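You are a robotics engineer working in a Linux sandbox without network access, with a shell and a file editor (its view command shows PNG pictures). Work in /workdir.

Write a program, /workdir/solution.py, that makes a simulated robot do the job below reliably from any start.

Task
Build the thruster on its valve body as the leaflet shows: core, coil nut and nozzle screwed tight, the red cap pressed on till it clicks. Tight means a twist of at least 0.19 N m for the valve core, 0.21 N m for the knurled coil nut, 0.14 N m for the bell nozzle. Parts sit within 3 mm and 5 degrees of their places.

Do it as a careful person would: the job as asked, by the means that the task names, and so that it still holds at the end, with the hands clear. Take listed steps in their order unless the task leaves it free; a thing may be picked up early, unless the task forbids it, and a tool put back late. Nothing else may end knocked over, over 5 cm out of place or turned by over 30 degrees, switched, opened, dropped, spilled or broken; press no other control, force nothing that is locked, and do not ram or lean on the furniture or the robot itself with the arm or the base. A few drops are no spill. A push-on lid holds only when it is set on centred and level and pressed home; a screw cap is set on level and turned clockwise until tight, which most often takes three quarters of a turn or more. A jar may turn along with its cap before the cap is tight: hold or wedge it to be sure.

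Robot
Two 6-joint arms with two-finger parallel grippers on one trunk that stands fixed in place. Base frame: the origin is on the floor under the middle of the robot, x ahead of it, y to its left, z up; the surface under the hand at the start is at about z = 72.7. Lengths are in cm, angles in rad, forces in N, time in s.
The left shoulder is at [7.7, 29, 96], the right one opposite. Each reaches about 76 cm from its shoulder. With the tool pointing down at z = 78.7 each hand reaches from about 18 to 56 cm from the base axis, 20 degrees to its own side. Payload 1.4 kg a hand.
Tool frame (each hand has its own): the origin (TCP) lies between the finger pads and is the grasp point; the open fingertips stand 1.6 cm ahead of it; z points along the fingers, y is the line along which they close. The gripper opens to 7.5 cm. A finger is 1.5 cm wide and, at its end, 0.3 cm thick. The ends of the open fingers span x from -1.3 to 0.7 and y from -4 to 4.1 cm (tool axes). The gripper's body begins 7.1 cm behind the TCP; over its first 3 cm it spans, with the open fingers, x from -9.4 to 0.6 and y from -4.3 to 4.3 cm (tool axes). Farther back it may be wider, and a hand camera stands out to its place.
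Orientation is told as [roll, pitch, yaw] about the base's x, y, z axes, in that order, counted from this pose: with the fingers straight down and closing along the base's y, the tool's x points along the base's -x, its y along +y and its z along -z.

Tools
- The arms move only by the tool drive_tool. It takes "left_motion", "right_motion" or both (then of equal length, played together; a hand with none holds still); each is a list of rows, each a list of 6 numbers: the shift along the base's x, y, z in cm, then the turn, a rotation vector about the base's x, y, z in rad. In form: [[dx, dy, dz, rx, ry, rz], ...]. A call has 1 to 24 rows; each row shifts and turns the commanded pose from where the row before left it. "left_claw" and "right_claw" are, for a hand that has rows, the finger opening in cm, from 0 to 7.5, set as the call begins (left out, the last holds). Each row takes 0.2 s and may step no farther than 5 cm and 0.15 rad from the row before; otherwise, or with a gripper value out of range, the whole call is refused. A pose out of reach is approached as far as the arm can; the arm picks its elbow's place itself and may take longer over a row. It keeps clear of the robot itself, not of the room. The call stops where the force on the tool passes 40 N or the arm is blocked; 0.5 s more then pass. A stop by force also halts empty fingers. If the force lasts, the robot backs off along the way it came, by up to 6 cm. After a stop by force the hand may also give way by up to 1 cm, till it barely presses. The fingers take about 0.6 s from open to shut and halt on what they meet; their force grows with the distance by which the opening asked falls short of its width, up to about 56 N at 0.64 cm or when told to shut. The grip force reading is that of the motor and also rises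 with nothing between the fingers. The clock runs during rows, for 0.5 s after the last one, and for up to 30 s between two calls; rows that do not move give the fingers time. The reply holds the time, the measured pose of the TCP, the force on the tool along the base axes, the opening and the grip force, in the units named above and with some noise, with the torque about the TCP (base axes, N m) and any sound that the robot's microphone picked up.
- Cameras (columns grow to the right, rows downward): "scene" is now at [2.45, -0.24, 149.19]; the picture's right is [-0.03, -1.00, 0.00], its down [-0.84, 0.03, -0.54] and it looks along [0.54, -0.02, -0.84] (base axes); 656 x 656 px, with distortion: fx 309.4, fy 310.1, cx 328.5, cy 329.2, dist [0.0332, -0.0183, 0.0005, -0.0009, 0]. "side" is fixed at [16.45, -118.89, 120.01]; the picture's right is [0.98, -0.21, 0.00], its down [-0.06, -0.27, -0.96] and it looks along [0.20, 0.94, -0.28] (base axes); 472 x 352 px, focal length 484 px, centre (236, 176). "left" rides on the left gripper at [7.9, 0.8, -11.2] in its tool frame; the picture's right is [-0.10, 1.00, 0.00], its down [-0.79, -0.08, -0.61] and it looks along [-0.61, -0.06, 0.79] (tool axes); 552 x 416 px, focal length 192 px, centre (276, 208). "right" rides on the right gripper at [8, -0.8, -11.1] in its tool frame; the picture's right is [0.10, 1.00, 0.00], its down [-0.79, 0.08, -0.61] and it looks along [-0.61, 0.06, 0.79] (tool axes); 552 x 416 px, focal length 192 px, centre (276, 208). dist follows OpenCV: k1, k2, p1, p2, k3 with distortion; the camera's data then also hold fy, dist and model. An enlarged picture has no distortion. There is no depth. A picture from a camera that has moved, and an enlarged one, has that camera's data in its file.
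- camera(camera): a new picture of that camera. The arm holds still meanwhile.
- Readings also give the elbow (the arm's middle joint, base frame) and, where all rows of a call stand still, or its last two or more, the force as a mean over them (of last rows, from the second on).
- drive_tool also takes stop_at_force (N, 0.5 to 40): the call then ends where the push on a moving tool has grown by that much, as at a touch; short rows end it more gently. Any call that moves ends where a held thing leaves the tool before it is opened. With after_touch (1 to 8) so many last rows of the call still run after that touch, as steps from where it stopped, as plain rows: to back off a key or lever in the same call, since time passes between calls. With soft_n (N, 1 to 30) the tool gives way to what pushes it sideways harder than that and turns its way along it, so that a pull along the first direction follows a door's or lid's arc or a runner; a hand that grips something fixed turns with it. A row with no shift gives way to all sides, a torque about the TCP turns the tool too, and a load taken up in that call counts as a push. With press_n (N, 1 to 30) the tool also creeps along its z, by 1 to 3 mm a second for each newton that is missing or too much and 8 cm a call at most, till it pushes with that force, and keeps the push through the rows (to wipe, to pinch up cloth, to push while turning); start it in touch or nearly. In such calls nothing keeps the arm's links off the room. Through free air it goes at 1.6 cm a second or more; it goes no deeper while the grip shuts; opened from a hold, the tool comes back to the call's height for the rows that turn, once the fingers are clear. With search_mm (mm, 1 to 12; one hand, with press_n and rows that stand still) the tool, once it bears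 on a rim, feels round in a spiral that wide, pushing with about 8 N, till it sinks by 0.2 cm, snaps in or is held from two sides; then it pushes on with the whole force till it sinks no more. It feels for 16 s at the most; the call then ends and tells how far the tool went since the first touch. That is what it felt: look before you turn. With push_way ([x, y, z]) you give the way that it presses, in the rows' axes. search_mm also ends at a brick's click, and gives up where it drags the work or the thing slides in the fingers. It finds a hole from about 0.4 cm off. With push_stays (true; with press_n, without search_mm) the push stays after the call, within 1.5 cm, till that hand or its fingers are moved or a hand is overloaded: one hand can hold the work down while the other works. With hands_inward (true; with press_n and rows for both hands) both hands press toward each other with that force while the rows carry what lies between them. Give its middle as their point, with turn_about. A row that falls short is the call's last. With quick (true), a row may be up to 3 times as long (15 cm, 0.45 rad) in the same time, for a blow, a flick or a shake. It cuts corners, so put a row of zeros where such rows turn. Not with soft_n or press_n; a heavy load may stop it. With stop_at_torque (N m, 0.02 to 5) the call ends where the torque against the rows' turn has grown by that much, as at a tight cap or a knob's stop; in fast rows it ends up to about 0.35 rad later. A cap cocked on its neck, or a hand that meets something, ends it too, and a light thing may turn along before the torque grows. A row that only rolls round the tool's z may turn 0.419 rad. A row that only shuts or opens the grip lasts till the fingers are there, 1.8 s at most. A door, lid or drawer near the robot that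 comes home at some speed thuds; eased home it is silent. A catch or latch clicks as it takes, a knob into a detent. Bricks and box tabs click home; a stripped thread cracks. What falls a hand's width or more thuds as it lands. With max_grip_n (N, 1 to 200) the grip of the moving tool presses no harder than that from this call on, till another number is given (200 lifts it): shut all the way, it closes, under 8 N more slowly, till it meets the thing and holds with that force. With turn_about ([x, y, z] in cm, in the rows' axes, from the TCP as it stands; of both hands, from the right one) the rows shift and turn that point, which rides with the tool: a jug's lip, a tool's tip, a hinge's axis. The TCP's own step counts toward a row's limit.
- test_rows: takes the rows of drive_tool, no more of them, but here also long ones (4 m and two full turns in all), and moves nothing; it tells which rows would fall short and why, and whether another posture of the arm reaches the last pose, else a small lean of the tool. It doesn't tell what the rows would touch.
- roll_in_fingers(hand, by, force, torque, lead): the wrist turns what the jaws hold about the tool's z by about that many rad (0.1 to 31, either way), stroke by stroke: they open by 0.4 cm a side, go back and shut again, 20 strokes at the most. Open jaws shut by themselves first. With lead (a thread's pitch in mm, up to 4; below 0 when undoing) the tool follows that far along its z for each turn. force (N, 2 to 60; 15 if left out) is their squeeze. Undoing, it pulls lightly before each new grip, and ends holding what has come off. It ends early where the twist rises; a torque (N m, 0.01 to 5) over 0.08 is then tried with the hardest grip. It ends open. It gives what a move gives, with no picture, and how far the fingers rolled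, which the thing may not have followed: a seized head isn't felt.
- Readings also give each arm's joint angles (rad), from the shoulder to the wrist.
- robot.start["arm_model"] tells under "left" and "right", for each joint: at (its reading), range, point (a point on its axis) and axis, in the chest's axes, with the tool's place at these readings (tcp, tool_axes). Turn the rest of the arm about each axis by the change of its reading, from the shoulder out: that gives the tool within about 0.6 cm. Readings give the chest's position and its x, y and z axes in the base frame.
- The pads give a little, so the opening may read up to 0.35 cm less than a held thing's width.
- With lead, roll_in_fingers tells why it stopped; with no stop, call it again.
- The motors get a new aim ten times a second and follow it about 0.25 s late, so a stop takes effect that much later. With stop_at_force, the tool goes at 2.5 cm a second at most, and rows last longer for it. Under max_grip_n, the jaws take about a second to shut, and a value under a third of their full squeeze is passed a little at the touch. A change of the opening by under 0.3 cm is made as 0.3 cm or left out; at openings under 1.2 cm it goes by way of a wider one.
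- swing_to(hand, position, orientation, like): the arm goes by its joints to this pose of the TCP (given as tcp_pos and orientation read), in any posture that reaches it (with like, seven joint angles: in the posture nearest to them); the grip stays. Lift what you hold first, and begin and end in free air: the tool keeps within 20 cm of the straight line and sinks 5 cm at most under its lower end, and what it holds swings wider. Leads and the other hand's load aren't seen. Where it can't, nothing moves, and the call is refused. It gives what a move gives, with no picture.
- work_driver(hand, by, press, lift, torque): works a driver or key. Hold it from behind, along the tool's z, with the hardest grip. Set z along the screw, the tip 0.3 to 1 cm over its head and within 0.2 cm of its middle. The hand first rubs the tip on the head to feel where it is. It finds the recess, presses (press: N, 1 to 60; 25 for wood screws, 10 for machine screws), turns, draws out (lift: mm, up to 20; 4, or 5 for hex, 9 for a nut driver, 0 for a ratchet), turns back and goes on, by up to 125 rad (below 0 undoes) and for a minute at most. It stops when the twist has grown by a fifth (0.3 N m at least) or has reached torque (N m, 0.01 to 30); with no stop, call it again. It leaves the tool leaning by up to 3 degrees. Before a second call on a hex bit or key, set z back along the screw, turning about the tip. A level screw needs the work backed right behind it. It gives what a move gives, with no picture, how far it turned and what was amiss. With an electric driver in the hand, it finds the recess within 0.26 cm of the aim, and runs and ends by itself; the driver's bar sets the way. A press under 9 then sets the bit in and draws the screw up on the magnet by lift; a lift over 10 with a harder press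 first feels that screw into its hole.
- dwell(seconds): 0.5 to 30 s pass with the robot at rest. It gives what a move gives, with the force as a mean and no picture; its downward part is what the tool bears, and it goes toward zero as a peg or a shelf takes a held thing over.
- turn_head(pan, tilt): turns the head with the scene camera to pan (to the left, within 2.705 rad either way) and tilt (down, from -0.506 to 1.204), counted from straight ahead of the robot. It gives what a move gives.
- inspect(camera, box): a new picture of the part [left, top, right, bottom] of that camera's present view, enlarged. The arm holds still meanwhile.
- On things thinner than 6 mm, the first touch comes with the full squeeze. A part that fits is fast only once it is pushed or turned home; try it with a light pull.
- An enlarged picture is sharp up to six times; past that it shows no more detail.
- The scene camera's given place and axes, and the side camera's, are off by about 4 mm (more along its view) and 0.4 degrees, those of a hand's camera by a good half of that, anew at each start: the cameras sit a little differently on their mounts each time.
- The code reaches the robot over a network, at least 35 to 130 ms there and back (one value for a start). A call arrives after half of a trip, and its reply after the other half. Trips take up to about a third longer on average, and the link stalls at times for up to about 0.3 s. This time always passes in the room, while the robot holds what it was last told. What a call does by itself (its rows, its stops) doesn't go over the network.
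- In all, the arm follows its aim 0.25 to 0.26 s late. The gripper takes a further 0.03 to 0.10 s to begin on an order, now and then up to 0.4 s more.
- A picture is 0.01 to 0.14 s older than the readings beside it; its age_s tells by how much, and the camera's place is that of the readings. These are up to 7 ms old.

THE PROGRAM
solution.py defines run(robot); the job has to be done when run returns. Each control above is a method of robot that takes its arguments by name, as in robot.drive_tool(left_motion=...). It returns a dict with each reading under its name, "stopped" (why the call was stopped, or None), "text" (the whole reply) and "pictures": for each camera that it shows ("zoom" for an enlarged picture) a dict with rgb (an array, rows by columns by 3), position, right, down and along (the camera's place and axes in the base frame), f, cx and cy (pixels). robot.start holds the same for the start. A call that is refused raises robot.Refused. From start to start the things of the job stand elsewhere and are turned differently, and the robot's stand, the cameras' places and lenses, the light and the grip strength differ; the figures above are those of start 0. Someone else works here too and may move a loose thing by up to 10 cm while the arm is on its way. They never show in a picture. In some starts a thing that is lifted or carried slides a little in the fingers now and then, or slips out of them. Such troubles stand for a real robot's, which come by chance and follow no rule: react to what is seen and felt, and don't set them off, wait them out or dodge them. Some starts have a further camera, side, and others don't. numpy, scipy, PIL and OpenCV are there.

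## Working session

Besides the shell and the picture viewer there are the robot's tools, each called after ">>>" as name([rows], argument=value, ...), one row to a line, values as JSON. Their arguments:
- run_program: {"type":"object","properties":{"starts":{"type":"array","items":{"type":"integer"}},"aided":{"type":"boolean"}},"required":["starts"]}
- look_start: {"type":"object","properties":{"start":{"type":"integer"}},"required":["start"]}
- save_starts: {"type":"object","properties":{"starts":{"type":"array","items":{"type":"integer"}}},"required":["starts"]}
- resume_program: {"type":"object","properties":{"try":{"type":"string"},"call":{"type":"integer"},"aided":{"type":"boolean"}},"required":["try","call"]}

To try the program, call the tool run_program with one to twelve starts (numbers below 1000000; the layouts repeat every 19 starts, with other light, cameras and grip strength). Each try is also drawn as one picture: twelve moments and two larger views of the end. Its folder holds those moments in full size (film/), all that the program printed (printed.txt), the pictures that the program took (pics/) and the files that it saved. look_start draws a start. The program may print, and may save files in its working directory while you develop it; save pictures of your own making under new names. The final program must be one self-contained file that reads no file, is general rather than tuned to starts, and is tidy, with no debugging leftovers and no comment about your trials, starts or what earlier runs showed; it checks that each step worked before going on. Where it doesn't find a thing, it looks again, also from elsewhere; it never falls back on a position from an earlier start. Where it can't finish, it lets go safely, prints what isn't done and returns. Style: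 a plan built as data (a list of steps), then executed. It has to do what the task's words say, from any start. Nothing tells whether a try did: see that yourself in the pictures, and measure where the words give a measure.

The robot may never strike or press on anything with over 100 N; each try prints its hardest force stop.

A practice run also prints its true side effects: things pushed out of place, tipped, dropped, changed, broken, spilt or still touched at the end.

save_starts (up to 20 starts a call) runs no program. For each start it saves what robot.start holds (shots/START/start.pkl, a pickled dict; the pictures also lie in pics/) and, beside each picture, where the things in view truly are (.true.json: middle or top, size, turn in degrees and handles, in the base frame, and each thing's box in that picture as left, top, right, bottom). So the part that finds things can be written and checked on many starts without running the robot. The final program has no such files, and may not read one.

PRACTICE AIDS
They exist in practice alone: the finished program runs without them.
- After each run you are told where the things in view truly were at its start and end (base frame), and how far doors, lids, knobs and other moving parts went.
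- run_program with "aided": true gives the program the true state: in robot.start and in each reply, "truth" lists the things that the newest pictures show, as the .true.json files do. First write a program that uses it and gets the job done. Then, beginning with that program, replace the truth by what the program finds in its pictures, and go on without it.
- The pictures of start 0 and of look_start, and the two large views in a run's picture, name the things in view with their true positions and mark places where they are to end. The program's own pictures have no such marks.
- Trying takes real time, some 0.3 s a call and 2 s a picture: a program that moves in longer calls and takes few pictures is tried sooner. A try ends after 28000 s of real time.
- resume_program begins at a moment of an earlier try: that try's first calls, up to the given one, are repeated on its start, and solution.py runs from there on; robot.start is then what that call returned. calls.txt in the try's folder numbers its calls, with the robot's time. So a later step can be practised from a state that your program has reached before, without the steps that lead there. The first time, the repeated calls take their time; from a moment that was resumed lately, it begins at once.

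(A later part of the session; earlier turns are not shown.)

```bash
cd /workdir && cat src/p5_planner.py src/p7_plan.py devtools.py
```

```text
# ------------------------------------------------------------------ reach and clearance

FINGER_POINTS = np.array([(0.6, -5), (0.6, -3), (0.6, -1.5), (0.6, 0), (0.6, 1.6), (-0.7, 1.6), (-1.5, 0.8), (-2.3, 0),
                          (-3.2, -1), (-4, -2), (-5.1, -3), (-6.2, -4), (-9.7, -5.2), (-1, -1), (-2.5, -3.2)])
HAND_BALLS = np.array([(x, y, -8.6, 2.7) for x in (-7.4, -4.4, -1.4) for y in (-2.6, 2.6)]
                      + [(-4.4, 0, -12.5, 4.0), (-4.4, 0, -17, 4.6), (4, 0, -11.3, 1.9), (8.2, 0, -11.6, 2.9)])
LEANS, AZIMUTHS, ROLLS = np.arange(-40, 71, 5), np.arange(0, 360, 10), np.arange(-20, 21, 10)
ATTITUDES = np.array([[attitude(azimuth * DEG, lean * DEG) for azimuth in AZIMUTHS] for lean in LEANS])
HOVER, LAYING_COST = 5.0, 6.0
RESTING_PLACES = [np.array([x, y]) for x in (32, 39, 46) for y in (-27, -18, -9, 0, 9, 18, 27)]


def hand_balls(opening):
    """Balls (x, y, z, radius) that stand for the hand, with some room to spare away from the fingertips."""
    x, z = FINGER_POINTS.T
    spare = 0.07 * np.hypot(x - GRASP_POINT[0], z - GRASP_POINT[2])
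    return np.vstack([np.c_[x, side * (opening / 2 + face * finger_thickness(z)), z, spare]
                      for side in (-1, 1) for face in (0, 1)] + [HAND_BALLS])


class Space:
    """The room that the things on the bench leave to an arm."""

    def __init__(self, bench, arm, without=None):
        self.arm, self.bench = arm, bench
        body = bench.body[:3, 3]
        girth = max([1.45] + [part.radius for part in bench.mounted])
        self.boxes = np.array([(body - (4.5, 6, 0), body + (4.5, 6, PLATE_TOP - 0.4)),
                               ((-20, -60, 60), (16.5, 60, 92)),
                               ((36, bench.left_edge + 7, 0), (150, 200, 105)),
                               ((25, -200, 0), (150, -55, TABLE + 10))])
        self.stack = body + np.array([((-2.2, -2.2, 0), (2.2, 2.2, 3.3)), ((0, -0.8, 0), (4.4, 0.8, 3.0)),
                                      ((-girth, -girth, 0), (girth, girth, bench.top))])
        self.balls = np.vstack([part.balls(where) for part, where in bench.loose.items() if part is not without]
                               + [(*apply(bench.body, (x, y, 0.8)), 0.4) for x, y in SCREWS]
                               + [(6, -30 * arm.sign, 96, 12), (20, -48 * arm.sign, 108, 16)])

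    def distance(self, points, at_stack=False):
        """How far each point is from the nearest thing on or beside the table."""
        x, y, z = np.moveaxis(apply(inverse(self.bench.leaflet), points), -1, 0)
        gaps = np.maximum(np.maximum(0.5 * z - 0.866 * x - 0.3, np.abs(y) - 21.3), z - 27)
        for low, high in self.boxes if at_stack else np.vstack([self.boxes, self.stack]):
            gaps = np.minimum(gaps, np.linalg.norm(points - np.clip(points, low, high), axis=-1))
        for ball in self.balls:
            gaps = np.minimum(gaps, np.linalg.norm(points - ball[:3], axis=-1) - ball[3])
        return gaps

    def clearance(self, poses, balls, at_stack=False):
        """For each tool pose, the least distance from the tool's balls to anything. The table may be nearer."""
        points = balls[:, :3] @ np.swapaxes(poses[..., :3, :3], -1, -2) + poses[..., None, :3, 3]
        return (np.minimum(self.distance(points, at_stack), points[..., 2] - TABLE + 0.6) - balls[:, 3]).min(-1)

    def cost(self, poses, opening, lifts=(0, HOVER), at_stack=False):
        """How awkward each tool pose is, also when lifted: near a joint's limit, near a thing,
        or with the fingers not closing level. It is infinite where the pose cannot be taken."""
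        poses = np.array([pose(place=lift * Z) @ poses for lift in lifts])
        room = self.arm.room(self.arm.joints_for(poses)).min(0)
        clear = np.zeros_like(room)
        clear[room > 0.09] = self.clearance(poses[:, room > 0.09], hand_balls(opening), at_stack).min(0)
        flaws = 0.25 / np.maximum(room, 0.09), 0.9 / np.maximum(clear, 0.15), 12 * poses[0, ..., 2, 1]
        return np.where(clear > 0.15, np.square(flaws).sum(0), np.inf)

    def blocks_view(self, poses, spot):
        """For each tool pose, whether something would hide a spot from the camera as it hovers over that pose."""
        eyes = (poses @ self.arm.lens)[..., None, :3, 3] + HOVER * Z
        return self.distance(spot + np.linspace(0.15, 0.9, 8)[:, None] * (eyes - spot)).min(-1) < 0.6

    def route(self, target, balls):
        """A path of joint angles to a tool pose: the most direct one that keeps well clear of everything."""
        arm, best, least = self.arm, None, np.inf
        start = arm.tool
        for rise, climb, back in itertools.product((0, 3, 7, 12, 18), (0, 3, 7, 12, 18), (0, 7)):
            detour = 0.02 * (1.3 * rise + climb + back)
            if detour > least:
                continue
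            vias = shifted(start, (-back, 0, rise)), shifted(target, (-back, 0, climb))
            leave, arrive = arm.line(start, vias[0]), arm.line(vias[1], target)
            path = np.vstack([leave, np.linspace(leave[-1], arrive[0], 40), arrive])
            clear = self.clearance(np.array([arm.tool_at(joints) for joints in path]), balls)
            travelled = np.r_[0, np.cumsum(np.abs(np.diff(path, axis=0)).max(1))]
            wanted = np.minimum(3.0, np.minimum(clear[0] + 6 * travelled, clear[-1] + 6 * (travelled[-1] - travelled)))
            room = arm.room(path)
            cost = detour + (wanted - clear).max() + 30 * max(min(room[0], room[-1], 0.08) - room.min(), 0.0)
            if cost < least:
                best, least = path, cost
        return best


# ------------------------------------------------------------------ choosing grasps

@dataclass
class Grasp:
    """A way to take a part off the table. If it is not to be mounted from this hold,
    lay is the pose in which it is laid down elsewhere."""
    cost: float
    part: Part = None
    arm: Arm = None
    axes: np.ndarray = None
    lay: np.ndarray = None


def mounting_costs(space, part):
    """The cost of each lean and azimuth of the hand that brings a part onto the stack."""
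    poses = part.hand(raised(space.bench.body, part.perch), ATTITUDES)
    costs = space.cost(poses, part.opening, (0, space.bench.top - part.perch + 2.5), at_stack=True)
    if part.thread:
        costs = np.max([np.roll(costs, steps, 1) for steps in range(4)], axis=0)
    fit = (LEANS >= part.leans[0]) & (LEANS <= part.leans[1])
    return costs + np.where(fit, ((LEANS - 40) / 20) ** 2, np.inf)[:, None]


def holds(spaces, part, where, rolls=(0,)):
    """The ways to hold a part that rests on the table: (cost, tool axes) for each (arm, lean against its axis).
    If it lies on its side, the hand leans along it, and for more reach may be rolled round it."""
    tilt, found = int(round(tilt_of(where) / DEG / 5)) * 5, {}
    if tilt % 180:
        level = rot(heading(where[:3, 2]) * Z) @ ATTITUDES[:, ::len(AZIMUTHS) // 2]
        axes, tilts = np.hstack([rot(roll * DEG * where[:3, 2]) @ level for roll in rolls]), (tilt, -tilt) * len(rolls)
    else:
        axes, tilts = ATTITUDES, [tilt] * len(AZIMUTHS)
    poses = part.hand(where, axes)
    for space in spaces:
        costs = space.cost(poses, part.opening) + 8 * space.blocks_view(poses, part.middle(where))
        for row, column in sorted(np.argwhere(np.isfinite(costs)), key=lambda at: -costs[tuple(at)]):
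            found[space.arm, (LEANS[row] + tilts[column]) % 360] = costs[row, column], axes[row, column]
    return found


def resting_poses(space, part):
    """Yields the poses in which a part can be laid down, clear of everything."""
    for place, tilt in itertools.product(RESTING_PLACES, part.lays):
        for azimuth in range(0, 360, 30) if tilt else [0]:
            lay = part.resting(place, tilt, azimuth * DEG)
            if space.distance(part.balls(lay)[:, :3]).min() > part.radius + 2.5:
                yield lay


def cheapest(grasps):
    return min(grasps, key=lambda grasp: grasp.cost, default=Grasp(np.inf))


def mounting_grasp(bench, arms, part):
    """Works back from the holds that can mount a part to those that can lay it down for a better one."""
    spaces = [Space(bench, arm, part) for arm in arms]
    onward = {(space.arm, lean): (cost, None) for space in spaces
              for lean, cost in zip(LEANS % 360, mounting_costs(space, part).min(1))}

    def best(options):
        return cheapest(Grasp(cost + onward[key][0], part, key[0], axes, onward[key][1])
                        for key, (cost, axes) in options.items() if key in onward)

    here = holds(spaces, part, bench.loose[part], ROLLS)
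    if best(here).cost > 2 * LAYING_COST:
        for lay, options in 3 * [(lay, holds(spaces, part, lay)) for lay in resting_poses(spaces[0], part)]:
            after = best(options).cost + LAYING_COST
            for key, (cost, _) in options.items():
                if cost + after < onward.get(key, (np.inf,))[0]:
                    onward[key] = cost + after, lay
    return best(here)


def clearing_grasps(bench, arms, part):
    """Yields the ways to lay one of a part's neighbours down well away from it."""
    spot = part.held_spot(bench.loose[part])
    for other, where in bench.loose.items():
        gap = np.linalg.norm(other.balls(where)[:, :3] - spot, axis=1).min()
        if other is not part and gap < 8:
            spaces = [Space(bench, arm, other) for arm in arms]
            here = holds(spaces, other, where, ROLLS)
            for lay in resting_poses(spaces[0], other):
                if np.linalg.norm(lay[:3, 3] - spot) > 12 and abs(tilt_of(lay) / DEG - other.lays[0]) < 1:
                    yield from (Grasp(5 * gap + here[key][0] + cost, other, key[0], here[key][1], lay)
                                for key, (cost, _) in holds(spaces, other, lay).items() if key in here)


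def choose_grasp(bench, arms, part):
    """The best way to take a part or, if it is hemmed in, to take a neighbour away."""
    grasp = mounting_grasp(bench, arms, part)
    if np.isinf(grasp.cost):
        grasp = cheapest(clearing_grasps(bench, arms, part))
    if np.isinf(grasp.cost):
        raise Trouble("neither hand can get at the " + part.name)
    return grasp


# ------------------------------------------------------------------ the plan

@dataclass(frozen=True)
class Step:
    words: str
    part: Part
    fasten: Callable = None


ATTEMPTS = 12
PLAN = [
    Step("set the filter into the valve body", FILTER),
    Step("screw the valve core tight", CORE, partial(Worker.screw, torque=0.19)),
    Step("slide the coil onto the core", COIL),
    Step("set the shield over the coil", SHIELD),
    Step("screw the coil nut tight", NUT, partial(Worker.screw, torque=0.21)),
    Step("screw the bell nozzle tight", NOZZLE, partial(Worker.screw, torque=0.14)),
    Step("press the red cap on till it clicks", CAP, Worker.press),
]


def run(robot):
    worker, steps = Worker(robot), list(PLAN)
    try:
        worker.get_ready()
        while steps:
            worker.carry_out(steps[0])
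            print("Done:", steps.pop(0).words)
    except (Trouble, robot.Refused) as trouble:
        print("Stopped:", trouble)
    with suppress(Trouble, robot.Refused):
        worker.withdraw()
    for step in steps:
        print("Not done:", step.words)
import pickle
np.set_printoptions(suppress=True,precision=2,linewidth=220)
DEV={'n':0,'robot':None}
LOG=[]
def log(t):
    with open('log.txt','a') as o: o.write(t+'\n')
_print=print
def print(*a):
    t=' '.join(map(str,a));log(t)
    if not DEV.get('quiet') or t.startswith(('Trouble','Stopped','Not done','SUM')): _print(t[:160])
def note(*a,show=None,truth=None,mute=False):
    out=[]
    if truth and 'truth' in DEV['robot'].start and DEV.get('truth',True) and not mute:
        truth[0].arm.look(apply(truth[0].bench.body,truth[0].bench.top*Z),7);a=a+('T',tru(truth[1]))
    for v in a:
        if isinstance(v,(float,np.floating)): out.append('%.2f'%v)
        elif isinstance(v,(np.ndarray,list)): out.append('['+' '.join('%.2f'%x for x in np.ravel(v))+']')
        elif v is not None: out.append(str(v))
    r=DEV['robot']
    tag=''
    if show:
        pic,shape,where=show;DEV['n']+=1;tag=' <%02d>'%DEV['n']
        im=pic.rgb.copy();_,px,_=pic.outline(shape,inverse(pic.pose)@where)
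        for u,v in px: cv2.circle(im,(int((u-.5)*16),int((v-.5)*16)),10,(255,0,255),-1,cv2.LINE_AA,4)
        cv2.imwrite('s%02d.jpg'%DEV['n'],im[...,::-1],[1,92])
        pickle.dump(dict(what=a[0],png=cv2.imencode('.png',pic.rgb)[1],f=pic.focal,c=pic.centre,pose=pic.pose,where=where,tools=[(x.side,x.tool,x.gap) for x in DEV.get('arms',[])],ctx=DEV['ctx']() if 'ctx' in DEV else None),open('s%02d.pkl'%DEV['n'],'wb'))
    (log if mute else print)('%s%d@%.0f '%('  ' if mute else '',r.calls,r.time)+' '.join(out)+tag)
class Spy:
    def __init__(s,robot): s.r=robot;s.start=robot.start;s.Refused=robot.Refused;s.calls=0;s.time=0;s.truth={};s.pics=0;s.keep(robot.start);DEV['robot']=s
    def keep(s,r):
        s.time=r.get('time_s',s.time)
        for t in r.get('truth') or []: s.truth[t['name']]=t
    def __getattr__(s,n):
        f=getattr(s.r,n)
        def g(**k):
            r=f(**k);s.calls+=1;s.keep(r)
            if r.get('pictures'): s.pics=s.calls
            if n=='drive_tool':
                with open('drives.pkl','ab') as o: pickle.dump((s.calls,k,{a:b for a,b in r.items() if a not in('pictures','text','truth')},[(x.side,x.load) for x in DEV.get('arms',[])]),o)
            if r.get('heard'): print('   SOUND',s.calls,r['heard'])
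            if r.get('stopped') and 'stop_at_torque' not in k: print('   STOP',s.calls,r['stopped'])
            return r
        return g
TN={'filter':'sintered gas filter','valve core':'valve core','coil':'solenoid coil','shield':'coil shield','coil nut':'knurled coil nut','nozzle':'bell nozzle','cap':'nozzle dust cap'}
def tru(part):
    t=DEV['robot'].truth.get(TN[part.name]);return '' if t is None else '%s y%s t%s'%(t['centre'],t['yaw'],t['tilt'])
def _flat(o):
    if isinstance(o,Spy): return('robot',)
    if isinstance(o,Part): return('part',o.name)
    if isinstance(o,Match): return('val',None)
    if type(o).__name__ in('Worker','Bench','Arm','Camera','Picture'): return('obj',type(o).__name__,id(o),{k:_flat(v) for k,v in o.__dict__.items() if k not in('edge_maps','soft')})
    if isinstance(o,dict): return('dict',[(_flat(k),_flat(v)) for k,v in o.items()])
    if isinstance(o,list): return('list',[_flat(v) for v in o])
    return('val',o)
def _un(t,robot,memo):
    if t[0]=='robot': return robot
    if t[0]=='part': return [p for p in PARTS if p.name==t[1]][0]
    if t[0]=='obj':
        if t[2] not in memo:
            o=memo[t[2]]=object.__new__(globals()[t[1]]);o.__dict__.update({k:_un(v,robot,memo) for k,v in t[3].items()})
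        return memo[t[2]]
    if t[0]=='dict': return {_un(k,robot,memo):_un(v,robot,memo) for k,v in t[1]}
    if t[0]=='list': return [_un(v,robot,memo) for v in t[1]]
    return t[1]
def save(w,*extra):
    n=DEV['robot'].calls;pickle.dump((_flat(w),extra),open('state%d.pkl'%n,'wb'));print('STATE',n)
def load(robot,run,n):
    t,extra=pickle.load(open('/workdir/runs/%s/state%d.pkl'%(run,n),'rb'));robot.calls=n;w=_un(t,robot,{});DEV['arms']=w.arms
    return (w,*extra)
```

```bash
cd /workdir && sed -n 1,300p src/p6_work.py
```

```text
# ------------------------------------------------------------------ the work

BODY_BEARINGS = ((0.0, 0.15), (-0.6, 0.55), (0.6, 0.6), (0.0, 0.8), (-0.3, 0.4), (0.3, 0.4), (0.0, 0.5))
SEARCH_BEARINGS = ((0.0, 0.2), (0.0, 0.4), (0.0, 0.0), (0.0, 0.6))
SEARCH_SPOTS = ((32, 12), (55, 12), (54, 39), (32, 39))
NO_PUSH = np.zeros(6)
AIMS_OFF = (0.0, 0.0, 0.25, -0.25)
WRIGGLES = (0.2, 0.35, 0.5)
PRESSES = (6, 9, 12, 14, 16, 18, 20, 22, 24)
RUN_UP, SHORT_TURN = 3 * DEG, 21 * DEG
ARM_DRAG = 0.14
UPTURNED_HANDICAP = 0.1


def pushing_down(force):
    return np.r_[-force * Z, 0, 0, 0]


def clockwise(start, tool):
    """How far the tool has turned clockwise from a start pose."""
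    return (heading(start[:3, 1]) - heading(tool[:3, 1]) + 1) % (2 * np.pi) - 1


@dataclass
class Stroke:
    """A way to turn a part on the stack: the hand's lean, its first azimuth and how far it sweeps from there."""
    cost: float
    arm: Arm
    lean: float
    first: float
    sweep: float

    @property
    def midway(self):
        return attitude(self.first - self.sweep / 2, self.lean)


class Worker:
    """Moves the parts with the two arms, one at a time.

    held is the part's pose in the tool's frame while it is carried, and source the pose that it was taken from.
    unproved is where it is believed to lie as long as no hand has seen it there from close by.
    stack is the valve body's pose as the working hand last saw it, and height is where the part is on it.
    """

    def __init__(self, robot):
        self.bench = Bench(robot)
        self.arms = [Arm(robot, side) for side in ("left", "right")]
        self.part = self.held = self.source = self.unproved = self.stack = self.height = None

    # -------------------------------------------------------------- getting about

    def travel(self, target, speed=4.0):
        arm = self.arm
        balls = hand_balls(max(arm.gap, arm.claw))
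        if self.held is not None:
            balls = np.vstack([balls, self.part.balls(self.held)])
        arm.follow(arm.paced(Space(self.bench, arm).route(target, balls), speed))
        if arm.stopped:
            raise Trouble("the arm was stopped on its way: " + str(arm.stopped))
        if stride(arm.tool, target)[0] > 1.0:
            note('off after travel', twist(arm.tool, target))
            arm.go_straight(target)

    @staticmethod
    def parking(arm):
        return pose(attitude(0.9 * arm.sign, 0.2), (22, 50 * arm.sign, 100))

    def park(self):
        if np.linalg.norm(self.arm.tool[:3, 3] - self.parking(self.arm)[:3, 3]) > 4:
            self.travel(self.parking(self.arm), 4.6)

    def get_ready(self):
        """Clears the head's view, finds everything on the bench and lets each hand get its bearings."""
        for arm in self.arms:
            arm.follow(arm.paced(np.linspace(arm.joints, arm.joints_for(self.parking(arm)), 20), 4.6))
            arm.see_fingers()
        self.bench.find_fixtures()
        self.bench.survey()
        for self.arm in self.arms:
            self.calibrate()
            self.park()
        self.arms = [arm for arm in self.arms if len(arm.sightings) > 1]
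        if not self.arms:
            raise Trouble("the hands' cameras do not make out the valve body")

    def views(self, spot, bearings, distances, sight):
        """Yields, for each bearing (azimuth, lean), a pose from which the camera sees a spot along a line of sight."""
        arm = self.arm
        sights = arm.lens[:3, 3] + np.outer(distances, unit(np.array(sight)))
        for aside, lean in bearings:
            axes = attitude(heading(spot - arm.base) + aside * arm.sign, lean)
            views = np.array([pose(axes, np.maximum(spot - axes @ to_spot, (-99, -99, TABLE + self.bench.top + 5)))
                              for to_spot in sights])
            costs = Space(self.bench, arm).cost(views, OPEN, (0,)) + 0.3 * np.arange(len(views))
            if np.isfinite(costs.min()):
                yield views[costs.argmin()]

    def calibrate(self):
        """Looks at the valve body from several sides to learn where the hand truly is."""
        arm, bench = self.arm, self.bench
        middle = apply(bench.body, 2 * Z)
        for view in self.views(middle, BODY_BEARINGS, range(21, 37, 3), arm.lens[:3, 2] + (0.12, 0, 0.1)):
            if len(arm.sightings) == 4:
                return
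            self.travel(view)
            arm.see_fingers()
            guesses = [turned(bench.body, arm.camera[:3, :3] @ np.array(turn) * 4 * DEG, middle)
                       for turn in itertools.product((-1, 0, 1), (-1, 0, 1), (-2, -1, 0, 1, 2))]
            picture = arm.look(middle, 8.5 if arm.sightings else 11)
            leeway = Leeway(arm.camera[:3, 2], 3.5, 1.5, 4 * DEG, 4 * DEG)
            match = picture.locate(BODY, guesses, leeway, arm.hides, tries=6)
            match = max((picture.refine(BODY, Match(where, 0.0), leeway, arm.hides) for where in (match.pose, bench.body)),
                        key=lambda m: m.quality)
            note('calib', arm.side, match.quality, twist(bench.body, match.pose) / (1, 1, 1, DEG, DEG, DEG), show=(picture, bench.stack, match.pose))
            if match.quality > 0.5:
                arm.learn(bench.body, inverse(arm.camera) @ match.pose)

    # -------------------------------------------------------------- fetching

    def find(self):
        """Looks for the part with the head, and with the hands if the head does not see it or has misled them."""
        bench, part = self.bench, self.part
        self.park()
        bench.survey()
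        note('survey', [bench.scores[p].quality for p in PARTS if p not in bench.mounted])
        if part in bench.loose and self.unproved is not None and stride(bench.loose[part], self.unproved)[0] < 1.5:
            del bench.loose[part]
        self.unproved = None
        for arm in self.arms:
            if part not in bench.loose:
                self.arm = arm
                self.search_by_hand()
        if part not in bench.loose:
            self.height = part.perch
            raise Trouble("the %s is not to be seen on the table" % part.name)

    def search_by_hand(self):
        """Looks the arm's side of the table over from above."""
        arm, bench = self.arm, self.bench
        arm.claw = OPEN
        for x, y in SEARCH_SPOTS:
            spot = np.array([x, y * arm.sign, TABLE])
            area = corners(spot - 14, spot + 14)
            view = next(self.views(spot, SEARCH_BEARINGS, range(36, 49, 4), (-0.18, 0, 1)), None)
            if view is not None and self.part not in bench.loose:
                self.travel(view)
                mat = MatView(arm.look(area, 0), area)
                mat.keep_within(corners(spot - 18, spot + 18))
                mat.rule_out(apply(arm.tool, hand_balls(OPEN + 1)[:-len(HAND_BALLS), :3] + 0.7 * X))
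                bench.search([mat], [self.part], {}, 0.47)
        self.park()

    def fetch(self, part):
        """Ends with the part in a hand that can mount it."""
        for _ in range(5):
            self.part = part
            self.find()
            self.unproved = self.bench.loose[part]
            grasp = choose_grasp(self.bench, self.arms, part)
            note('grasp', grasp.part.name, grasp.arm.side, grasp.cost, 'via' if grasp.lay is not None else '', abs(grasp.axes[2, 1]) > 0.1)
            self.part, self.arm = grasp.part, grasp.arm
            self.pick_up(grasp.axes)
            if grasp.lay is None:
                return
            self.lay_down(grasp.lay)
        raise Trouble("there is no good hold on the " + part.name)

    def pick_up(self, axes):
        """Looks at the part from close above, and takes it if it lies as it was surveyed."""
        arm, part = self.arm, self.part
        surveyed = self.bench.loose[part]
        arm.claw = part.opening
        self.travel(shifted(part.hand(surveyed, axes), HOVER * Z))
        picture = arm.look(apply(surveyed, part.shape.hull()), 2.5)
        turns = range(-10, 11, 5) if abs(surveyed[2, 2]) < 0.9 else [0]

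        def locate(where):
            match = picture.locate(part.shape, [turned(where, turn * DEG * Z, part.middle(where)) for turn in turns],
                                   Leeway(Z, 1.8, 0.3, 1.5 * DEG, 5 * DEG), arm.hides)
            return picture.refine(part.shape, match, Leeway(Z, 0, 0, 1 * DEG, 1 * DEG), arm.hides)

        match = locate(surveyed)
        note('hover', match.quality, match.pose[:3, 3] - surveyed[:3, 3], locate(part.flipped(surveyed)).quality, show=(picture, part.shape, match.pose))
        to_beat = max(match.quality - UPTURNED_HANDICAP * surveyed[2, 2], 0.45)
        if 180 in part.rests and locate(part.flipped(surveyed)).quality > to_beat:
            self.bench.loose[part], self.unproved = part.flipped(surveyed), None
            raise Trouble("the %s lies the other way round" % part.name)
        if match.quality < 0.38:
            raise Trouble("the %s is no longer where it was" % part.name)
        if len(turns) > 1:
            axes = rot((heading(match.pose[:3, 2]) - heading(surveyed[:3, 2])) * Z) @ axes
        self.source, self.unproved = self.bench.loose.pop(part), None
        self.take(match.pose, axes, 3.5)

    def come_down(self, target):
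        """Brings the open fingers down on either side of the part."""
        arm = self.arm
        above, near = (shifted(target, height * Z) for height in (arm.tool[2, 3] - target[2, 3] - 1.0, 1.0))
        arm.follow(arm.paced(np.vstack([arm.line(arm.tool, above), arm.line(above, near)]), 1.5))
        arm.go_straight(target, 1.0)
        note('down', twist(target, arm.tool)[:3], mute=True)
        if arm.tool[2, 3] > target[2, 3] + 0.8:
            raise Trouble("the fingers do not get round the " + self.part.name)
        arm.settle(target, GRASP_POINT, (0.1, 0.1, 0.1), 3)
        note('at part', twist(arm.tool, target)[:3], mute=True)

    def take(self, where, axes, lift):
        """Comes down on the part, grips it and lifts it."""
        arm, part = self.arm, self.part
        self.come_down(part.hand(where, axes))
        arm.grip(0.0, part.squeeze)
        self.held = inverse(arm.tool) @ where
        self.held[1, 3] -= part.held_spot(self.held)[1]
        self.check_gap()
        arm.load = part.weight
        arm.go_straight(shifted(arm.tool, lift * Z))
        self.check_hold()

    def check_gap(self):
        if self.arm.gap < self.part.width - 0.7:
            self.held, self.arm.load = None, 0.0
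            raise Trouble("the %s is not in the hand" % self.part.name)

    def check_hold(self):
        """Measures how the part sits in the fingers: as before, unless the picture clearly shows that it slid."""
        arm, part = self.arm, self.part
        self.check_gap()
        where, across = arm.tool @ self.held, arm.tool[:3, 1]
        picture = arm.look(apply(where, part.shape.hull()), 0.9)
        same = picture.locate(part.shape, [where], Leeway(across, 0.08, 0.1, 1.0 * DEG, 0.7 * DEG), arm.hides)
        tipped = [turned(where, turn * DEG * across, part.held_spot(where)) for turn in range(-24, 25, 4)]
        slid = picture.locate(part.shape, tipped, Leeway(across, 1.0, 0.1, 1.0 * DEG, 4 * DEG), arm.hides)
        match = slid if slid.quality > same.quality + 0.05 else same
        match = picture.refine(part.shape, match, Leeway(Z, 0, 0, 0.7 * DEG, 0.7 * DEG), arm.hides)
        note('hold', arm.gap, [same.quality, slid.quality, match.quality], part.held_spot(inverse(arm.tool) @ match.pose), np.linalg.norm(turn_onto(self.held[:3, 2], (inverse(arm.tool) @ match.pose)[:3, 2])) / DEG, show=(picture, part.shape, match.pose))
        if match.quality < 0.3:
            raise Trouble("the %s sits badly in the hand" % part.name)
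        self.held = inverse(arm.tool) @ match.pose

    def tool_for(self, where, azimuth):
        """The tool's pose that puts the held part at a pose, turned about its own axis by an azimuth."""
        return where @ pose(rot((azimuth + np.pi / 2 - heading(self.held[1])) * Z)) @ inverse(self.held)

    def lay_down(self, where):
        arm, part = self.arm, self.part
        azimuths = AZIMUTHS if abs(where[2, 2]) > 0.9 else np.r_[ROLLS, ROLLS + 180]
        poses = np.array([self.tool_for(where, azimuth * DEG) for azimuth in azimuths])
        costs = np.minimum(Space(self.bench, arm).cost(poses, part.opening), 1e3)
        target = poses[np.argmin(costs + 0.1 * np.array([stride(arm.tool, there)[1] for there in poses]))]
        self.travel(shifted(target, 3.5 * Z))
        arm.go_straight(shifted(target, Z), 1.5)
        arm.go_straight(shifted(target, -0.3 * Z), 1.0, push=NO_PUSH)
        self.let_go(HOVER)
        self.bench.loose[part] = where

    def let_go(self, lift):
        arm = self.arm
        if arm.gap > 0.8:
            arm.grip(self.part.opening)
        self.held, arm.load = None, 0.0
        arm.go_straight(shifted(arm.tool, lift * Z))

    # -------------------------------------------------------------- setting a part on the stack

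    def workable(self, poses, lifts=(0,)):
        return Space(self.bench, self.arm).cost(np.array(poses), self.part.opening, lifts, at_stack=True)

    def see_stack(self, where):
        """Finds the stack in a new picture, in which the part is at about this pose and hides some of it."""
        arm, bench, back = self.arm, self.bench, inverse(where)
        top = bench.top if self.held is not None else max(bench.top, self.part.seat + self.part.height)
        picture = arm.look(apply(self.stack, [2.5 * Z, (top - 2) * Z]), 4.5)
        sight = unit(apply(self.stack, bench.top / 2 * Z) - arm.camera[:3, 3])
        match = picture.locate(bench.stack, [self.stack], Leeway(sight, 0.7, 0.25, 0.4 * DEG, 0.4 * DEG),
                               lambda points: arm.hides(points) | self.part.shape.contains(apply(back, points)))
        note('stack', match.quality, twist(self.stack, match.pose) / (1, 1, 1, DEG, DEG, DEG), show=(picture, bench.stack, match.pose), mute=self.held is None)
        if match.quality > 0.4:
            self.stack = match.pose
        return picture

    def see_mounted(self):
        """Finds the part on the stack, clear of the fingers, and tells whether it is there.
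        It is taken to be about where it was, unless the picture clearly shows it elsewhere."""
        part, bench = self.part, self.bench
        picture, stack = self.see_stack(raised(self.stack, self.height)), bench.stack
        back = inverse(self.stack)

        def locate(heights):
            return picture.locate(part.shape, [raised(self.stack, height) for height in heights],
                                  Leeway(self.stack[:3, 2], 0.08, 0.15, 1.5 * DEG, 1.0),
                                  lambda points: self.arm.hides(points) | stack.contains(apply(back, points)))

        near = locate(np.unique(np.maximum(min(self.height, part.perch) + np.linspace(-0.3, 0.15, 4), part.seat)))
        anywhere = locate(np.arange(part.seat, bench.top + 0.2, 0.2))
        match = anywhere if anywhere.quality > near.quality + 0.15 else near
        note('mounted', [near.quality, anywhere.quality], (back @ match.pose)[:3, 3] - part.seat * Z, show=(picture, part.shape, match.pose), mute=self.arm.tool[2, 3] < TABLE + part.seat + part.hold + 3)
```

```bash
cd /workdir && sed -n 300,600p src/p6_work.py
```

```text
        note('mounted', [near.quality, anywhere.quality], (back @ match.pose)[:3, 3] - part.seat * Z, show=(picture, part.shape, match.pose), mute=self.arm.tool[2, 3] < TABLE + part.seat + part.hold + 3)
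        if match.quality > 0.4:
            self.height = (back @ match.pose)[2, 3]
        return match.quality > 0.4

    def foot(self):
        """Where the held part's foot is, counted from the valve body."""
        return apply(inverse(self.stack) @ self.arm.tool, self.held[:3, 3])

    def foot_to(self, point):
        """The tool's pose that shifts the held part's foot to a point, counted from the valve body."""
        tool = self.arm.tool_at(self.arm.goal)
        return shifted(tool, apply(self.stack, point) - apply(tool, self.held[:3, 3]))

    def look_down_stack(self):
        self.check_hold()
        self.see_stack(self.arm.tool @ self.held)

    def aim_foot(self, point, azimuth, tries):
        """Takes the held part's foot a short way to a point, counted from the valve body, and sets it upright."""
        target = self.tool_for(self.stack @ pose(place=point), azimuth)
        self.arm.settle(target, self.held[:3, 3], (0.05, 0.05, 0.15), tries)

    def set_on(self):
        """Brings the held part over the stack and lets it down as far as it goes by itself."""
        arm, part, bench = self.arm, self.part, self.bench
        entry, self.stack = bench.top + 0.4, bench.body
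        costs = self.workable([self.tool_for(raised(bench.body, part.perch), azimuth * DEG) for azimuth in AZIMUTHS],
                              (0, entry + 2 - part.perch))
        if part.thread:
            costs = np.mean([np.roll(np.minimum(costs, 40), steps) for steps in range(9)], axis=0) + costs
        if np.isinf(costs.min()):
            raise Trouble("the %s cannot be mounted as it is held" % part.name)
        azimuth = AZIMUTHS[costs.argmin()] * DEG
        note('offer', azimuth / DEG, costs.min())
        self.travel(self.tool_for(shifted(bench.body, (entry + 2) * Z), azimuth))
        self.height = entry
        for off in AIMS_OFF:
            self.look_down_stack()
            aside = off * np.array([np.cos(azimuth), np.sin(azimuth), 0])
            aside = aside + DEV.get('miss', lambda a: 0)(azimuth)  # dev
            for gap in (1.4, 0.9, 0.45):
                self.aim_foot(aside + (entry + gap) * Z, azimuth, 1)
            self.see_stack(arm.tool @ self.held)
            self.aim_foot(aside + entry * Z, azimuth, 3)
            note('settled', rot(-azimuth * Z) @ self.foot())
            if self.lower(aside):
                note('seated', rot(-azimuth * Z) @ self.foot() - part.perch * Z, truth=(self, part))
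                return
            arm.go_straight(shifted(arm.tool, (entry + 2 - self.foot()[2]) * Z))
        raise Trouble("the %s does not go onto its place" % part.name)

    def lower(self, aside):
        """Lets the part down by short steps, wriggling it where it catches. Tells whether it got to the end."""
        arm, end = self.arm, self.part.perch
        level, wriggles = self.foot()[2], iter(WRIGGLES)
        while True:
            level = max(level - 0.6, end - 0.25)
            path = arm.line(arm.tool_at(arm.goal), self.foot_to(aside + level * Z))
            arm.follow(arm.paced(path, 0.5), pushing_down(0.5))
            self.check_gap()
            note('lower', level, self.foot(), arm.reply[arm.side + '_ft_force'], mute=True)
            if level < end and self.foot()[2] < end + 0.3:
                self.look_down_stack()
                if self.foot()[2] < end + 0.3:
                    self.height = end
                    return True
            if self.foot()[2] > level + 0.3:
                radius, level = next(wriggles, None), self.foot()[2]
                if radius is None:
                    return False
                self.wriggle(aside + (level - 0.3) * Z, radius)
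                note('wriggle', radius, level, self.foot(), truth=(self, self.part))
                if self.foot()[2] < level - 0.25:
                    aside, wriggles = self.foot() * (1, 1, 0), iter(WRIGGLES)
                level = min(level, self.foot()[2])

    def wriggle(self, centre, radius):
        """Rubs the part round a point with a light push, so that it finds its way in."""
        angles = np.linspace(0, 4 * np.pi, 21)[1:]
        radii = radius * np.minimum(np.minimum(angles, angles[-1] - angles) / 2, 1)
        poses = [self.foot_to(centre + r * np.array([np.cos(a), np.sin(a), 0])) for r, a in zip(radii, angles)]
        self.arm.follow(self.arm.joints_for(poses), pushing_down(2.0))

    # -------------------------------------------------------------- fastening

    def best_stroke(self, arm):
        """How an arm can best turn the part clockwise."""
        poses = self.part.hand(raised(self.stack, self.part.seat), ATTITUDES)
        costs = np.minimum(Space(self.bench, arm).cost(poses, self.part.opening, (0,), at_stack=True), 1e3)
        costs += np.where((LEANS >= 35) & (LEANS <= 60), ((LEANS - 40) / 20) ** 2, 1e3)[:, None]
        strokes = []
        for steps in range(4, 15):
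            worst = np.max([np.roll(costs, step, 1) for step in range(steps + 1)], axis=0)
            row, column = np.unravel_index(worst.argmin(), worst.shape)
            strokes.append(Stroke(worst.min() + 80 / steps, arm, LEANS[row] * DEG, AZIMUTHS[column] * DEG, 10 * steps * DEG))
        return min(strokes, key=lambda stroke: stroke.cost)

    def change_hands(self):
        """Leaves the part on the stack to the other arm if that one reaches it much better."""
        stroke = min(map(self.best_stroke, self.arms), key=lambda stroke: stroke.cost - 1.0 * (stroke.arm is self.arm))
        note('strokes', stroke.arm.side, stroke.cost, stroke.lean / DEG, stroke.first / DEG, stroke.sweep / DEG)
        if stroke.arm is not self.arm:
            self.leave_stack()
            self.park()
            self.arm, self.stack = stroke.arm, self.bench.body
            if not self.hover_over_stack(stroke.midway):
                raise Trouble("the %s is not seen on the stack" % self.part.name)
            self.come_down(self.grasp_on_stack(stroke.midway))
        return stroke

    def grasp_on_stack(self, axes):
        return self.part.hand(raised(self.stack, self.height), axes)

    def turn(self, start, angle, force):
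        """Turns the hand clockwise about the stack's axis, on to an angle past a start pose."""
        arm = self.arm
        angles = np.linspace(clockwise(start, arm.tool_at(arm.goal)), angle, 30)
        path = arm.joints_for([turned(start, -share * Z, self.stack[:3, 3]) for share in angles])
        arm.follow(arm.paced(path, 4.2), pushing_down(force))
        self.check_gap()
        if arm.stopped:
            raise Trouble("the arm was stopped while turning: " + str(arm.stopped))

    def swing_back(self, start):
        """Swings the open fingers round the part to a start pose. They come in the same way each time,
        so that the joints' friction is the same too."""
        arm, axis = self.arm, self.stack[:3, 3]
        behind = clockwise(start, arm.tool)
        here, far = turned(arm.tool, behind * Z, axis), max(behind, 20 * DEG)
        midway = (far - behind) / (2 * far - behind)
        marks = ((behind, 0.0), (far, midway), (-RUN_UP, 1.0), (0.0, 1.0))
        legs = [[turned(between(here, start, share), -angle * Z, axis) for angle, share in np.linspace(a, b, 20)]
                for a, b in zip(marks, marks[1:]) if a != b]
        arm.follow(np.vstack([arm.paced(arm.joints_for(leg), 4.2) for leg in legs]))

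    def regrip(self, axes, squeeze):
        """Opens the fingers, swings them back round the mounted part and takes hold of it again."""
        arm, part = self.arm, self.part
        arm.grip(part.opening)
        self.held = None
        for allowed in (1.0, 1.2, 1.4, 1.6):
            self.swing_back(self.grasp_on_stack(axes))
            self.see_mounted()
            if self.height > part.perch + 0.35:
                raise Trouble("the %s is not down on its place" % part.name)
            note('back', self.off_part(), mute=True)
            if np.abs(self.off_part() / (0.35, 0.35, part.slack)).max() < allowed:
                arm.grip(0.0, squeeze)
                if abs(arm.gap - part.width + 0.15) > 0.45:
                    break
                return self.grasp_on_stack(axes)
        raise Trouble("the fingers do not close round the " + part.name)

    def off_part(self):
        """How far the fingers' pads are from where they should hold the mounted part."""
        return apply(self.arm.tool, self.part.pad) - self.part.held_spot(raised(self.stack, self.height))

    def stroke(self, start, sweep, torque):
        """Turns the part on by a sweep, near its seat a short way at a time. Tells whether it bore the torque.
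        The stroke is cut short if the fingers begin to roll off the part."""
        near = self.height < self.part.seat + 0.17
        for angle in np.linspace(0, sweep, 2 + near * int(sweep / SHORT_TURN - 0.3))[1:]:
            self.turn(start, angle, 1.0)
            note('stroke', self.height - self.part.seat, self.arm.gap, angle / DEG, self.arm.torque, self.off_part(), truth=(self, self.part), mute=self.arm.torque < 0.2)
            if self.arm.torque > torque + ARM_DRAG:
                return True
            if np.linalg.norm(self.off_part()) > 0.75:
                break
        return False

    def screw(self, torque):
        """Turns the part onto its thread, and on in strokes until it has borne the torque from two grips."""
        arm, part = self.arm, self.part
        if self.held is not None:
            start = arm.tool_at(arm.goal)
            costs = self.workable([turned(start, -angle * DEG * Z, self.stack[:3, 3]) for angle in range(0, 121, 5)])
            self.turn(start, max(np.argmax(np.r_[costs, np.inf] > 6) - 1, 3) * 5 * DEG, 3.0)
        stroke = self.change_hands()
        sweep, proofs = stroke.sweep - 2 * RUN_UP, 0
        for _ in range(int(8 * np.pi * (part.thread + 0.3) / 0.6 / sweep) + 6):
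            start = self.regrip(attitude(stroke.first - RUN_UP, stroke.lean), HARDEST)
            proofs += self.stroke(start, sweep, torque)
            if proofs == 2:
                return
        raise Trouble("the %s does not come tight" % part.name)

    def press(self):
        """Pushes the part down harder and harder until it clicks."""
        if self.held is None:
            self.regrip(self.change_hands().midway, self.part.squeeze)
        arm, part = self.arm, self.part
        self.held, start = None, arm.tool
        for force in PRESSES:
            arm.follow([arm.goal] * 3, pushing_down(force))
            note('press', force, twist(start, arm.tool)[:3], arm.reply[arm.side + '_ft_force'], arm.heard)
            clicked = "snap" in arm.heard or "click" in arm.heard
            if clicked or arm.stopped or arm.tool[2, 3] < start[2, 3] - 1.2:
                break
        arm.follow([arm.joints] * 3, NO_PUSH)
        if not clicked:
            raise Trouble("the %s has not clicked" % part.name)

    # -------------------------------------------------------------- whole steps

    def leave_stack(self):
        """Opens the fingers and lifts them over the top of the stack."""
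        top = max(self.bench.top, self.height + self.part.height)
        self.let_go(max(TABLE + top + 2.5 - apply(self.arm.tool, GRASP_POINT)[2], 0.5))

    def hover_over_stack(self, axes):
        """Brings the open hand over the stack and tells whether the part is on it."""
        self.arm.claw = self.part.opening
        self.travel(self.part.hand(raised(self.stack, self.bench.top + self.part.height - self.part.hold + 3), axes))
        return self.see_mounted()

    def go_on_from_stack(self):
        """After trouble at the stack: finds the part there and takes it again if it is not down on its place."""
        part, axes = self.part, self.best_stroke(self.arm).midway
        if not self.hover_over_stack(axes):
            self.height = None
        elif self.height > part.seat + max(part.thread + 0.3, 0.22):
            self.take(raised(self.stack, self.height), axes, self.bench.top + 2.4 - self.height)
            self.set_on()
        else:
            self.come_down(self.grasp_on_stack(axes))

    def attempt(self, step):
        if self.height is not None:
            self.go_on_from_stack()
        if self.height is None:
            self.fetch(step.part)
            self.set_on()
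        if step.fasten:
            step.fasten(self)
        self.leave_stack()
        if not self.see_mounted() or self.height > self.part.seat + 0.22:
            raise Trouble("the %s is not seen on its place" % self.part.name)

    def free_hand(self):
        """Leaves the hand empty and in free air. A part that it still carries goes back to the table."""
        arm = self.arm
        if self.held is not None and arm.gap > 0.8:
            if self.height is not None:
                arm.go_straight(shifted(arm.tool, max(self.bench.top + 2 - self.foot()[2], 0.5) * Z))
            self.height = None
            self.lay_down(self.source)
        elif self.height is not None:
            self.leave_stack()
        else:
            self.let_go(max(TABLE + 7 - arm.tool[2, 3], 0.5))

    def carry_out(self, step):
        """Tries a step until it is seen to be done."""
        self.part, self.stack, self.height = step.part, self.bench.body, None
        for _ in range(ATTEMPTS):
            try:
                self.attempt(step)
            except Trouble as trouble:
                print("Trouble:", trouble)
                self.free_hand()
            else:
                self.bench.mounted[step.part] = step.part.seat
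                return
        raise Trouble("no attempt has worked")

    def withdraw(self):
        """Takes the working hand away, empty."""
        if self.held is not None:
            self.let_go(HOVER)
        if self.bench.left_edge is not None:
            self.park()
```

```bash
cd /workdir && cat e20.py && cat an17.py && python an17.py '042*' | tail -60
```

```text
DEV['quiet']=True
class Dropped(Trouble): pass
def run(robot):
    robot=Spy(robot);w=Worker(robot);DEV['arms']=w.arms
    DEV['ctx']=lambda:dict(part=w.part and w.part.name,mounted={},body=w.bench.body,truth=dict(robot.truth),stack=w.stack,held=w.held,height=w.height)
    rng=np.random.default_rng(int(abs(robot.start['left_tcp_pos'][0]*1000)))
    w.get_ready()
    survey=Bench.survey
    def spy_survey(self):
        before={p.name:x for p,x in self.loose.items()};shots=[];pic=self.eye.picture
        def keep(*a):
            p=pic(*a);shots.append(dict(png=cv2.imencode('.png',p.rgb)[1],f=p.focal,c=p.centre,pose=p.pose));return p
        self.eye.picture=keep
        try: survey(self)
        finally: del self.eye.picture
        pickle.dump(dict(shots=shots,before=before,truth=dict(robot.truth),body=self.body,leaflet=self.leaflet,part=w.part.name),open('survey%d.pkl'%robot.calls,'wb'))
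        p=w.part;x=self.loose.get(p)
        note('SEEN',p.name,'none' if x is None else '%s t%.0f'%(apply(x,p.height/2*Z).round(1),tilt_of(x)/DEG),self.scores[p].quality,'T',tru(p))
    Bench.survey=spy_survey
    ORDER=[FILTER,CORE,COIL,SHIELD,NUT,NOZZLE,CAP]
    def drop():
        arm,part,b=w.arm,w.part,w.bench
        b.mounted={p:p.seat for p in ORDER[:ORDER.index(part)]}
        costs=w.workable([w.tool_for(raised(b.body,part.perch),a*DEG) for a in AZIMUTHS],(0,2))
        target=w.tool_for(shifted(b.body,(b.top+2.4)*Z),AZIMUTHS[costs.argmin()]*DEG)
        path=arm.paced(Space(b,arm).route(target,np.vstack([hand_balls(arm.gap),part.balls(w.held)])),4.0)
        b.mounted={}
        dist=np.array([np.linalg.norm(apply(arm.tool_at(j),GRASP_POINT)[:2]-b.body[:2,3]) for j in path])
        k=int(np.argmin(np.abs(dist-rng.uniform(1.5,8))))+1
        arm.follow(path[:k]);x=arm.tool@w.held
        note('DROP',part.name,part.held_spot(x)-b.body[:3,3],tilt_of(x)/DEG,'row',k,len(path),(dist<8).mean())
        arm.claw=part.opening;arm.follow(np.vstack([path[k:k+2],path[min(k+1,len(path)-1)][None]]));w.free_hand()
        mid=apply(b.body,2*Z)
        for view in list(w.views(mid,((0,.3),(0,.5)),range(27,40,3),(-.18,0,1)))[:1]:
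            w.travel(view);pic=arm.look(mid,11);note('PLATE',part.name,tru(part),show=(pic,BODY,b.body))
    def attempt(part):
        for k in range(2):
            w.part,w.height=part,None
            try:
                w.fetch(part);note('HELD',part.name,tilt_of(w.arm.tool@w.held)/DEG,'T',tru(part));drop();return True
            except Trouble as t: print('trouble',t);w.height=None;w.free_hand()
            except robot.Refused as t: print('Stopped',t)
    queue=[ORDER[i] for i in rng.permutation(7)]
    while queue and robot.time<1250:
        part=queue.pop(0)
        if attempt(part) and attempt(part): queue.append(part)
        else: note('STUCK',part.name,tru(part))
    w.withdraw()
import sys,re,glob,numpy as np,collections
S=collections.defaultdict(lambda:collections.Counter());fr=[]
for run in sorted(glob.glob('runs/'+sys.argv[1])):
    L=open(run+'/log.txt').read().split('\n');body=np.array(re.search(r'fixtures .*\[(.*)\]',''.join(l+'\n' for l in L))[1].split(),float)
    for i,l in enumerate(L):
        m=re.match(r'(\d+)@\d+ DROP (.+?) \[(.*?)\] (\S+) row (\d+) (\d+) (\S+)',l)
        if not m: continue
        p=m[2];fr.append(float(m[7]));tr=[];T=None;sv=None
        for k in L[i+1:]:
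            s=re.match(r'(\d+)@\d+ SEEN '+p+r' (.*) T \[(.*?)\] y(\S+) t(\d+)',k)
            if s and T is None: T=(np.array(s[3].split(','),float),s[4],s[5],s[2]);sv=s[1]
            if T is not None and k.startswith('trouble'): tr.append(k[8:36])
            if ' HELD '+p in k: out='ok';break
            if ' STUCK '+p in k: out='stuck';T=(np.array(re.search(r'\[(.*?)\]',k)[1].split(','),float),)+T[1:];break
        else: continue
        if T[0][2]<70: out='floor'
        S[p][out]+=1
        if out=='stuck': print(run[9:],sv,p,'from',m[3],'at',T[0],'rel',(T[0][:2]-body).round(1),*T[1:],tr)
for p in S: print(p,dict(S[p]))
print(np.mean(fr))
start0 58 shield from 0.29 -6.31 17.24 at [ 32.3 -17.7  75.1] rel [-25.4 -12.1] -135.0 180 [ 57.5 -17.6  73.6] t180 0.76 ['the shield lies the other wa', 'the shield lies the other wa']
start0 372 nozzle from -1.63 -0.06 20.41 at [37.5 -8.2 74.3] rel [-20.2  -2.6] -70.0 80 [38.1 -7.8 74.4] t80 0.54 ['the shield is no longer wher', 'the shield is no longer wher']
start10 490 filter from -6.64 -0.79 8.60 at [40.6  7.7 74. ] rel [-10.7  -1.3] 20.0 180 none 0.00 ['the filter is not to be seen', 'the filter is not to be seen']
start10 534 cap from -3.47 -0.53 20.62 at [40.2  8.9 74.7] rel [-11.1  -0.1] -135.0 37 [40.1  9.  73.5] t0 0.54 ['the cap is no longer where i', 'the cap is no longer where i']
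start10 181 coil nut from 2.96 -5.53 19.82 at [43.2  6.2 74.2] rel [-8.1 -2.8] 35.0 90 [42.6  6.  74.2] t90 0.50 ['the coil nut is no longer wh', 'the coil nut is no longer wh']
start11 616 valve core from -2.67 2.84 12.19 at [18.5  9.9 74.8] rel [-32.9   5.8] -160.0 90 none 0.32 ['the valve core is not to be ', 'the valve core is not to be ']
start11 739 nozzle from -7.00 0.42 22.85 at [59.8 18.5 74.3] rel [ 8.4 14.4] -70.0 81 [59.3 18.8 74.4] t80 0.53 ['neither hand can get at the ', 'neither hand can get at the ']
start12 382 cap from -1.45 3.74 23.22 at [28.5 19.3 73.5] rel [-28.4  10.2] -44.0 180 [30.9 -6.6 73.5] t0 0.73 ['the cap lies the other way r', 'the cap lies the other way r']
start12 638 nozzle from -3.49 -1.77 21.52 at [57.6  1.6 74.8] rel [ 0.7 -7.5] 6.0 94 none 0.39 ['the nozzle is not to be seen', 'the nozzle is not to be seen']
start15 57 shield from -0.20 -2.05 21.46 at [33.3 18.  75.1] rel [-22.9   9.1] -53.0 180 [ 35.5 -10.9  73.6] t0 0.75 ['the shield lies the other wa', 'the shield lies the other wa']
start15 271 filter from 0.32 2.37 11.93 at [57.  17.6 74. ] rel [0.8 8.7] -119.0 180 none 0.00 ['the filter is not to be seen', 'the filter is not to be seen']
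start17 66 shield from 0.24 -2.29 20.78 at [ 53.9 -30.2  74.3] rel [  2.4 -34.2] 143.0 17 [ 53.6 -30.3  73.6] t0 0.47 ['the shield is no longer wher', 'the shield is no longer wher']
start17 234 cap from 0.39 0.59 26.85 at [52.3 -4.1 74. ] rel [ 0.8 -8.1] 126.0 166 [51.9 -4.1 73.5] t180 0.59 ['the cap is no longer where i', 'the cap is no longer where i']
start17 601 filter from -2.80 -5.50 10.53 at [59.3 -7.5 74.3] rel [  7.8 -11.5] 19.0 90 none 0.00 ['the filter is not to be seen', 'the filter is not to be seen']
start18 62 shield from -3.92 -6.50 15.67 at [ 33.9 -25.5  75.1] rel [-17.6 -23. ] -70.0 180 [ 34.5 -22.   73.6] t0 0.70 ['the shield lies the other wa', 'the shield lies the other wa']
start2 238 cap from 4.16 4.74 22.62 at [47.4 23.7 73.5] rel [-0.  19.6] -43.0 180 [55.1 18.5 73.5] t0 0.72 ['the cap lies the other way r', 'the cap lies the other way r']
start2 294 filter from -1.46 -5.63 12.90 at [14.6  2.8 73.7] rel [-32.8  -1.3] 163.0 90 none 0.00 ['the filter is not to be seen', 'the filter is not to be seen']
start2 653 nozzle from -2.16 0.24 20.54 at [31.7 -4.6 75.4] rel [-15.7  -8.7] -18.0 180 [32.1 -4.5 75.4] t180 0.74 ['neither hand can get at the ', 'neither hand can get at the ']
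start3 668 cap from -3.84 0.49 21.76 at [43.   9.9 74.8] rel [-13.9   0.9] 27.0 42 [41.1  9.3 73.5] t0 0.61 ['the cap lies the other way r', 'the cap lies the other way r']
start5 504 valve core from -7.01 2.83 9.13 at [60.6 30.7 74.8] rel [ 8.8 27.2] -163.0 90 none 0.32 ['the valve core is not to be ', 'the valve core is not to be ']
start5 246 shield from 0.97 -1.48 17.86 at [ 39.4 -26.6  75.1] rel [-12.4 -30.1] 178.0 180 [ 41.3 -38.5  73.6] t180 0.62 ['the shield lies the other wa', 'the shield lies the other wa']
start5 302 cap from 2.03 6.88 20.29 at [59.4  7.3 73.5] rel [7.6 3.8] -115.0 180 [58.8  6.8 73.5] t0 0.64 ['the cap lies the other way r', 'neither hand can get at the ']
start7 74 nozzle from -3.24 -0.35 20.67 at [48.5  3.8 76.4] rel [-3.3 -0.4] -121.0 0 none 0.36 ['the nozzle is not to be seen', 'the nozzle is not to be seen']
start7 427 shield from -0.18 -4.95 17.56 at [52.  -3.8 74.2] rel [ 0.2 -8. ] -19.0 15 [52.2 -3.7 73.6] t0 0.58 ['the shield is no longer wher', 'the shield is not to be seen']
start7 515 valve core from -1.98 -1.29 14.43 at [35.2  4.3 74.3] rel [-16.6   0.1] 178.0 106 [34.8  4.4 74.3] t106 0.48 ['neither hand can get at the ', 'neither hand can get at the ']
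start7 606 coil nut from -1.43 -5.71 16.73 at [57.4  2.1 74. ] rel [ 5.6 -2.1] 131.0 152 [38.7  5.6 74.2] t90 0.45 ['neither hand can get at the ', 'the coil nut is not to be se']
start8 56 coil nut from 1.05 -4.26 17.08 at [52.7  4.7 74.4] rel [ 0.7 -4.3] -91.0 0 [53.6  4.7 74.4] t0 0.78 ['the coil nut is no longer wh', 'the coil nut is no longer wh']
start8 517 shield from 2.67 -1.86 20.85 at [ 59.5 -65.1  73.6] rel [  7.5 -74.1] -4.0 180 [35.3  8.8 75.1] t90 0.44 ['the shield is no longer wher', 'the shield is not to be seen']
start8 304 nozzle from -1.22 4.50 21.61 at [47.6 13.  74.8] rel [-4.4  4. ] -80.0 94 [47.8 13.1 75.3] t80 0.43 ['the nozzle is no longer wher', 'the nozzle is not to be seen']
start8 473 filter from -5.44 -0.15 11.27 at [36.9  9.2 74. ] rel [-15.1   0.2] -142.0 180 none 0.00 ['the filter is not to be seen', 'the filter is not to be seen']
shield {'stuck': 7, 'floor': 3, 'ok': 6}
valve core {'ok': 34, 'stuck': 3, 'floor': 1}
coil {'ok': 22, 'floor': 5}
cap {'ok': 12, 'floor': 4, 'stuck': 6}
coil nut {'ok': 29, 'stuck': 3, 'floor': 2}
nozzle {'stuck': 6, 'ok': 25, 'floor': 1}
filter {'ok': 14, 'stuck': 5, 'floor': 3}
0.4904545454545454
```

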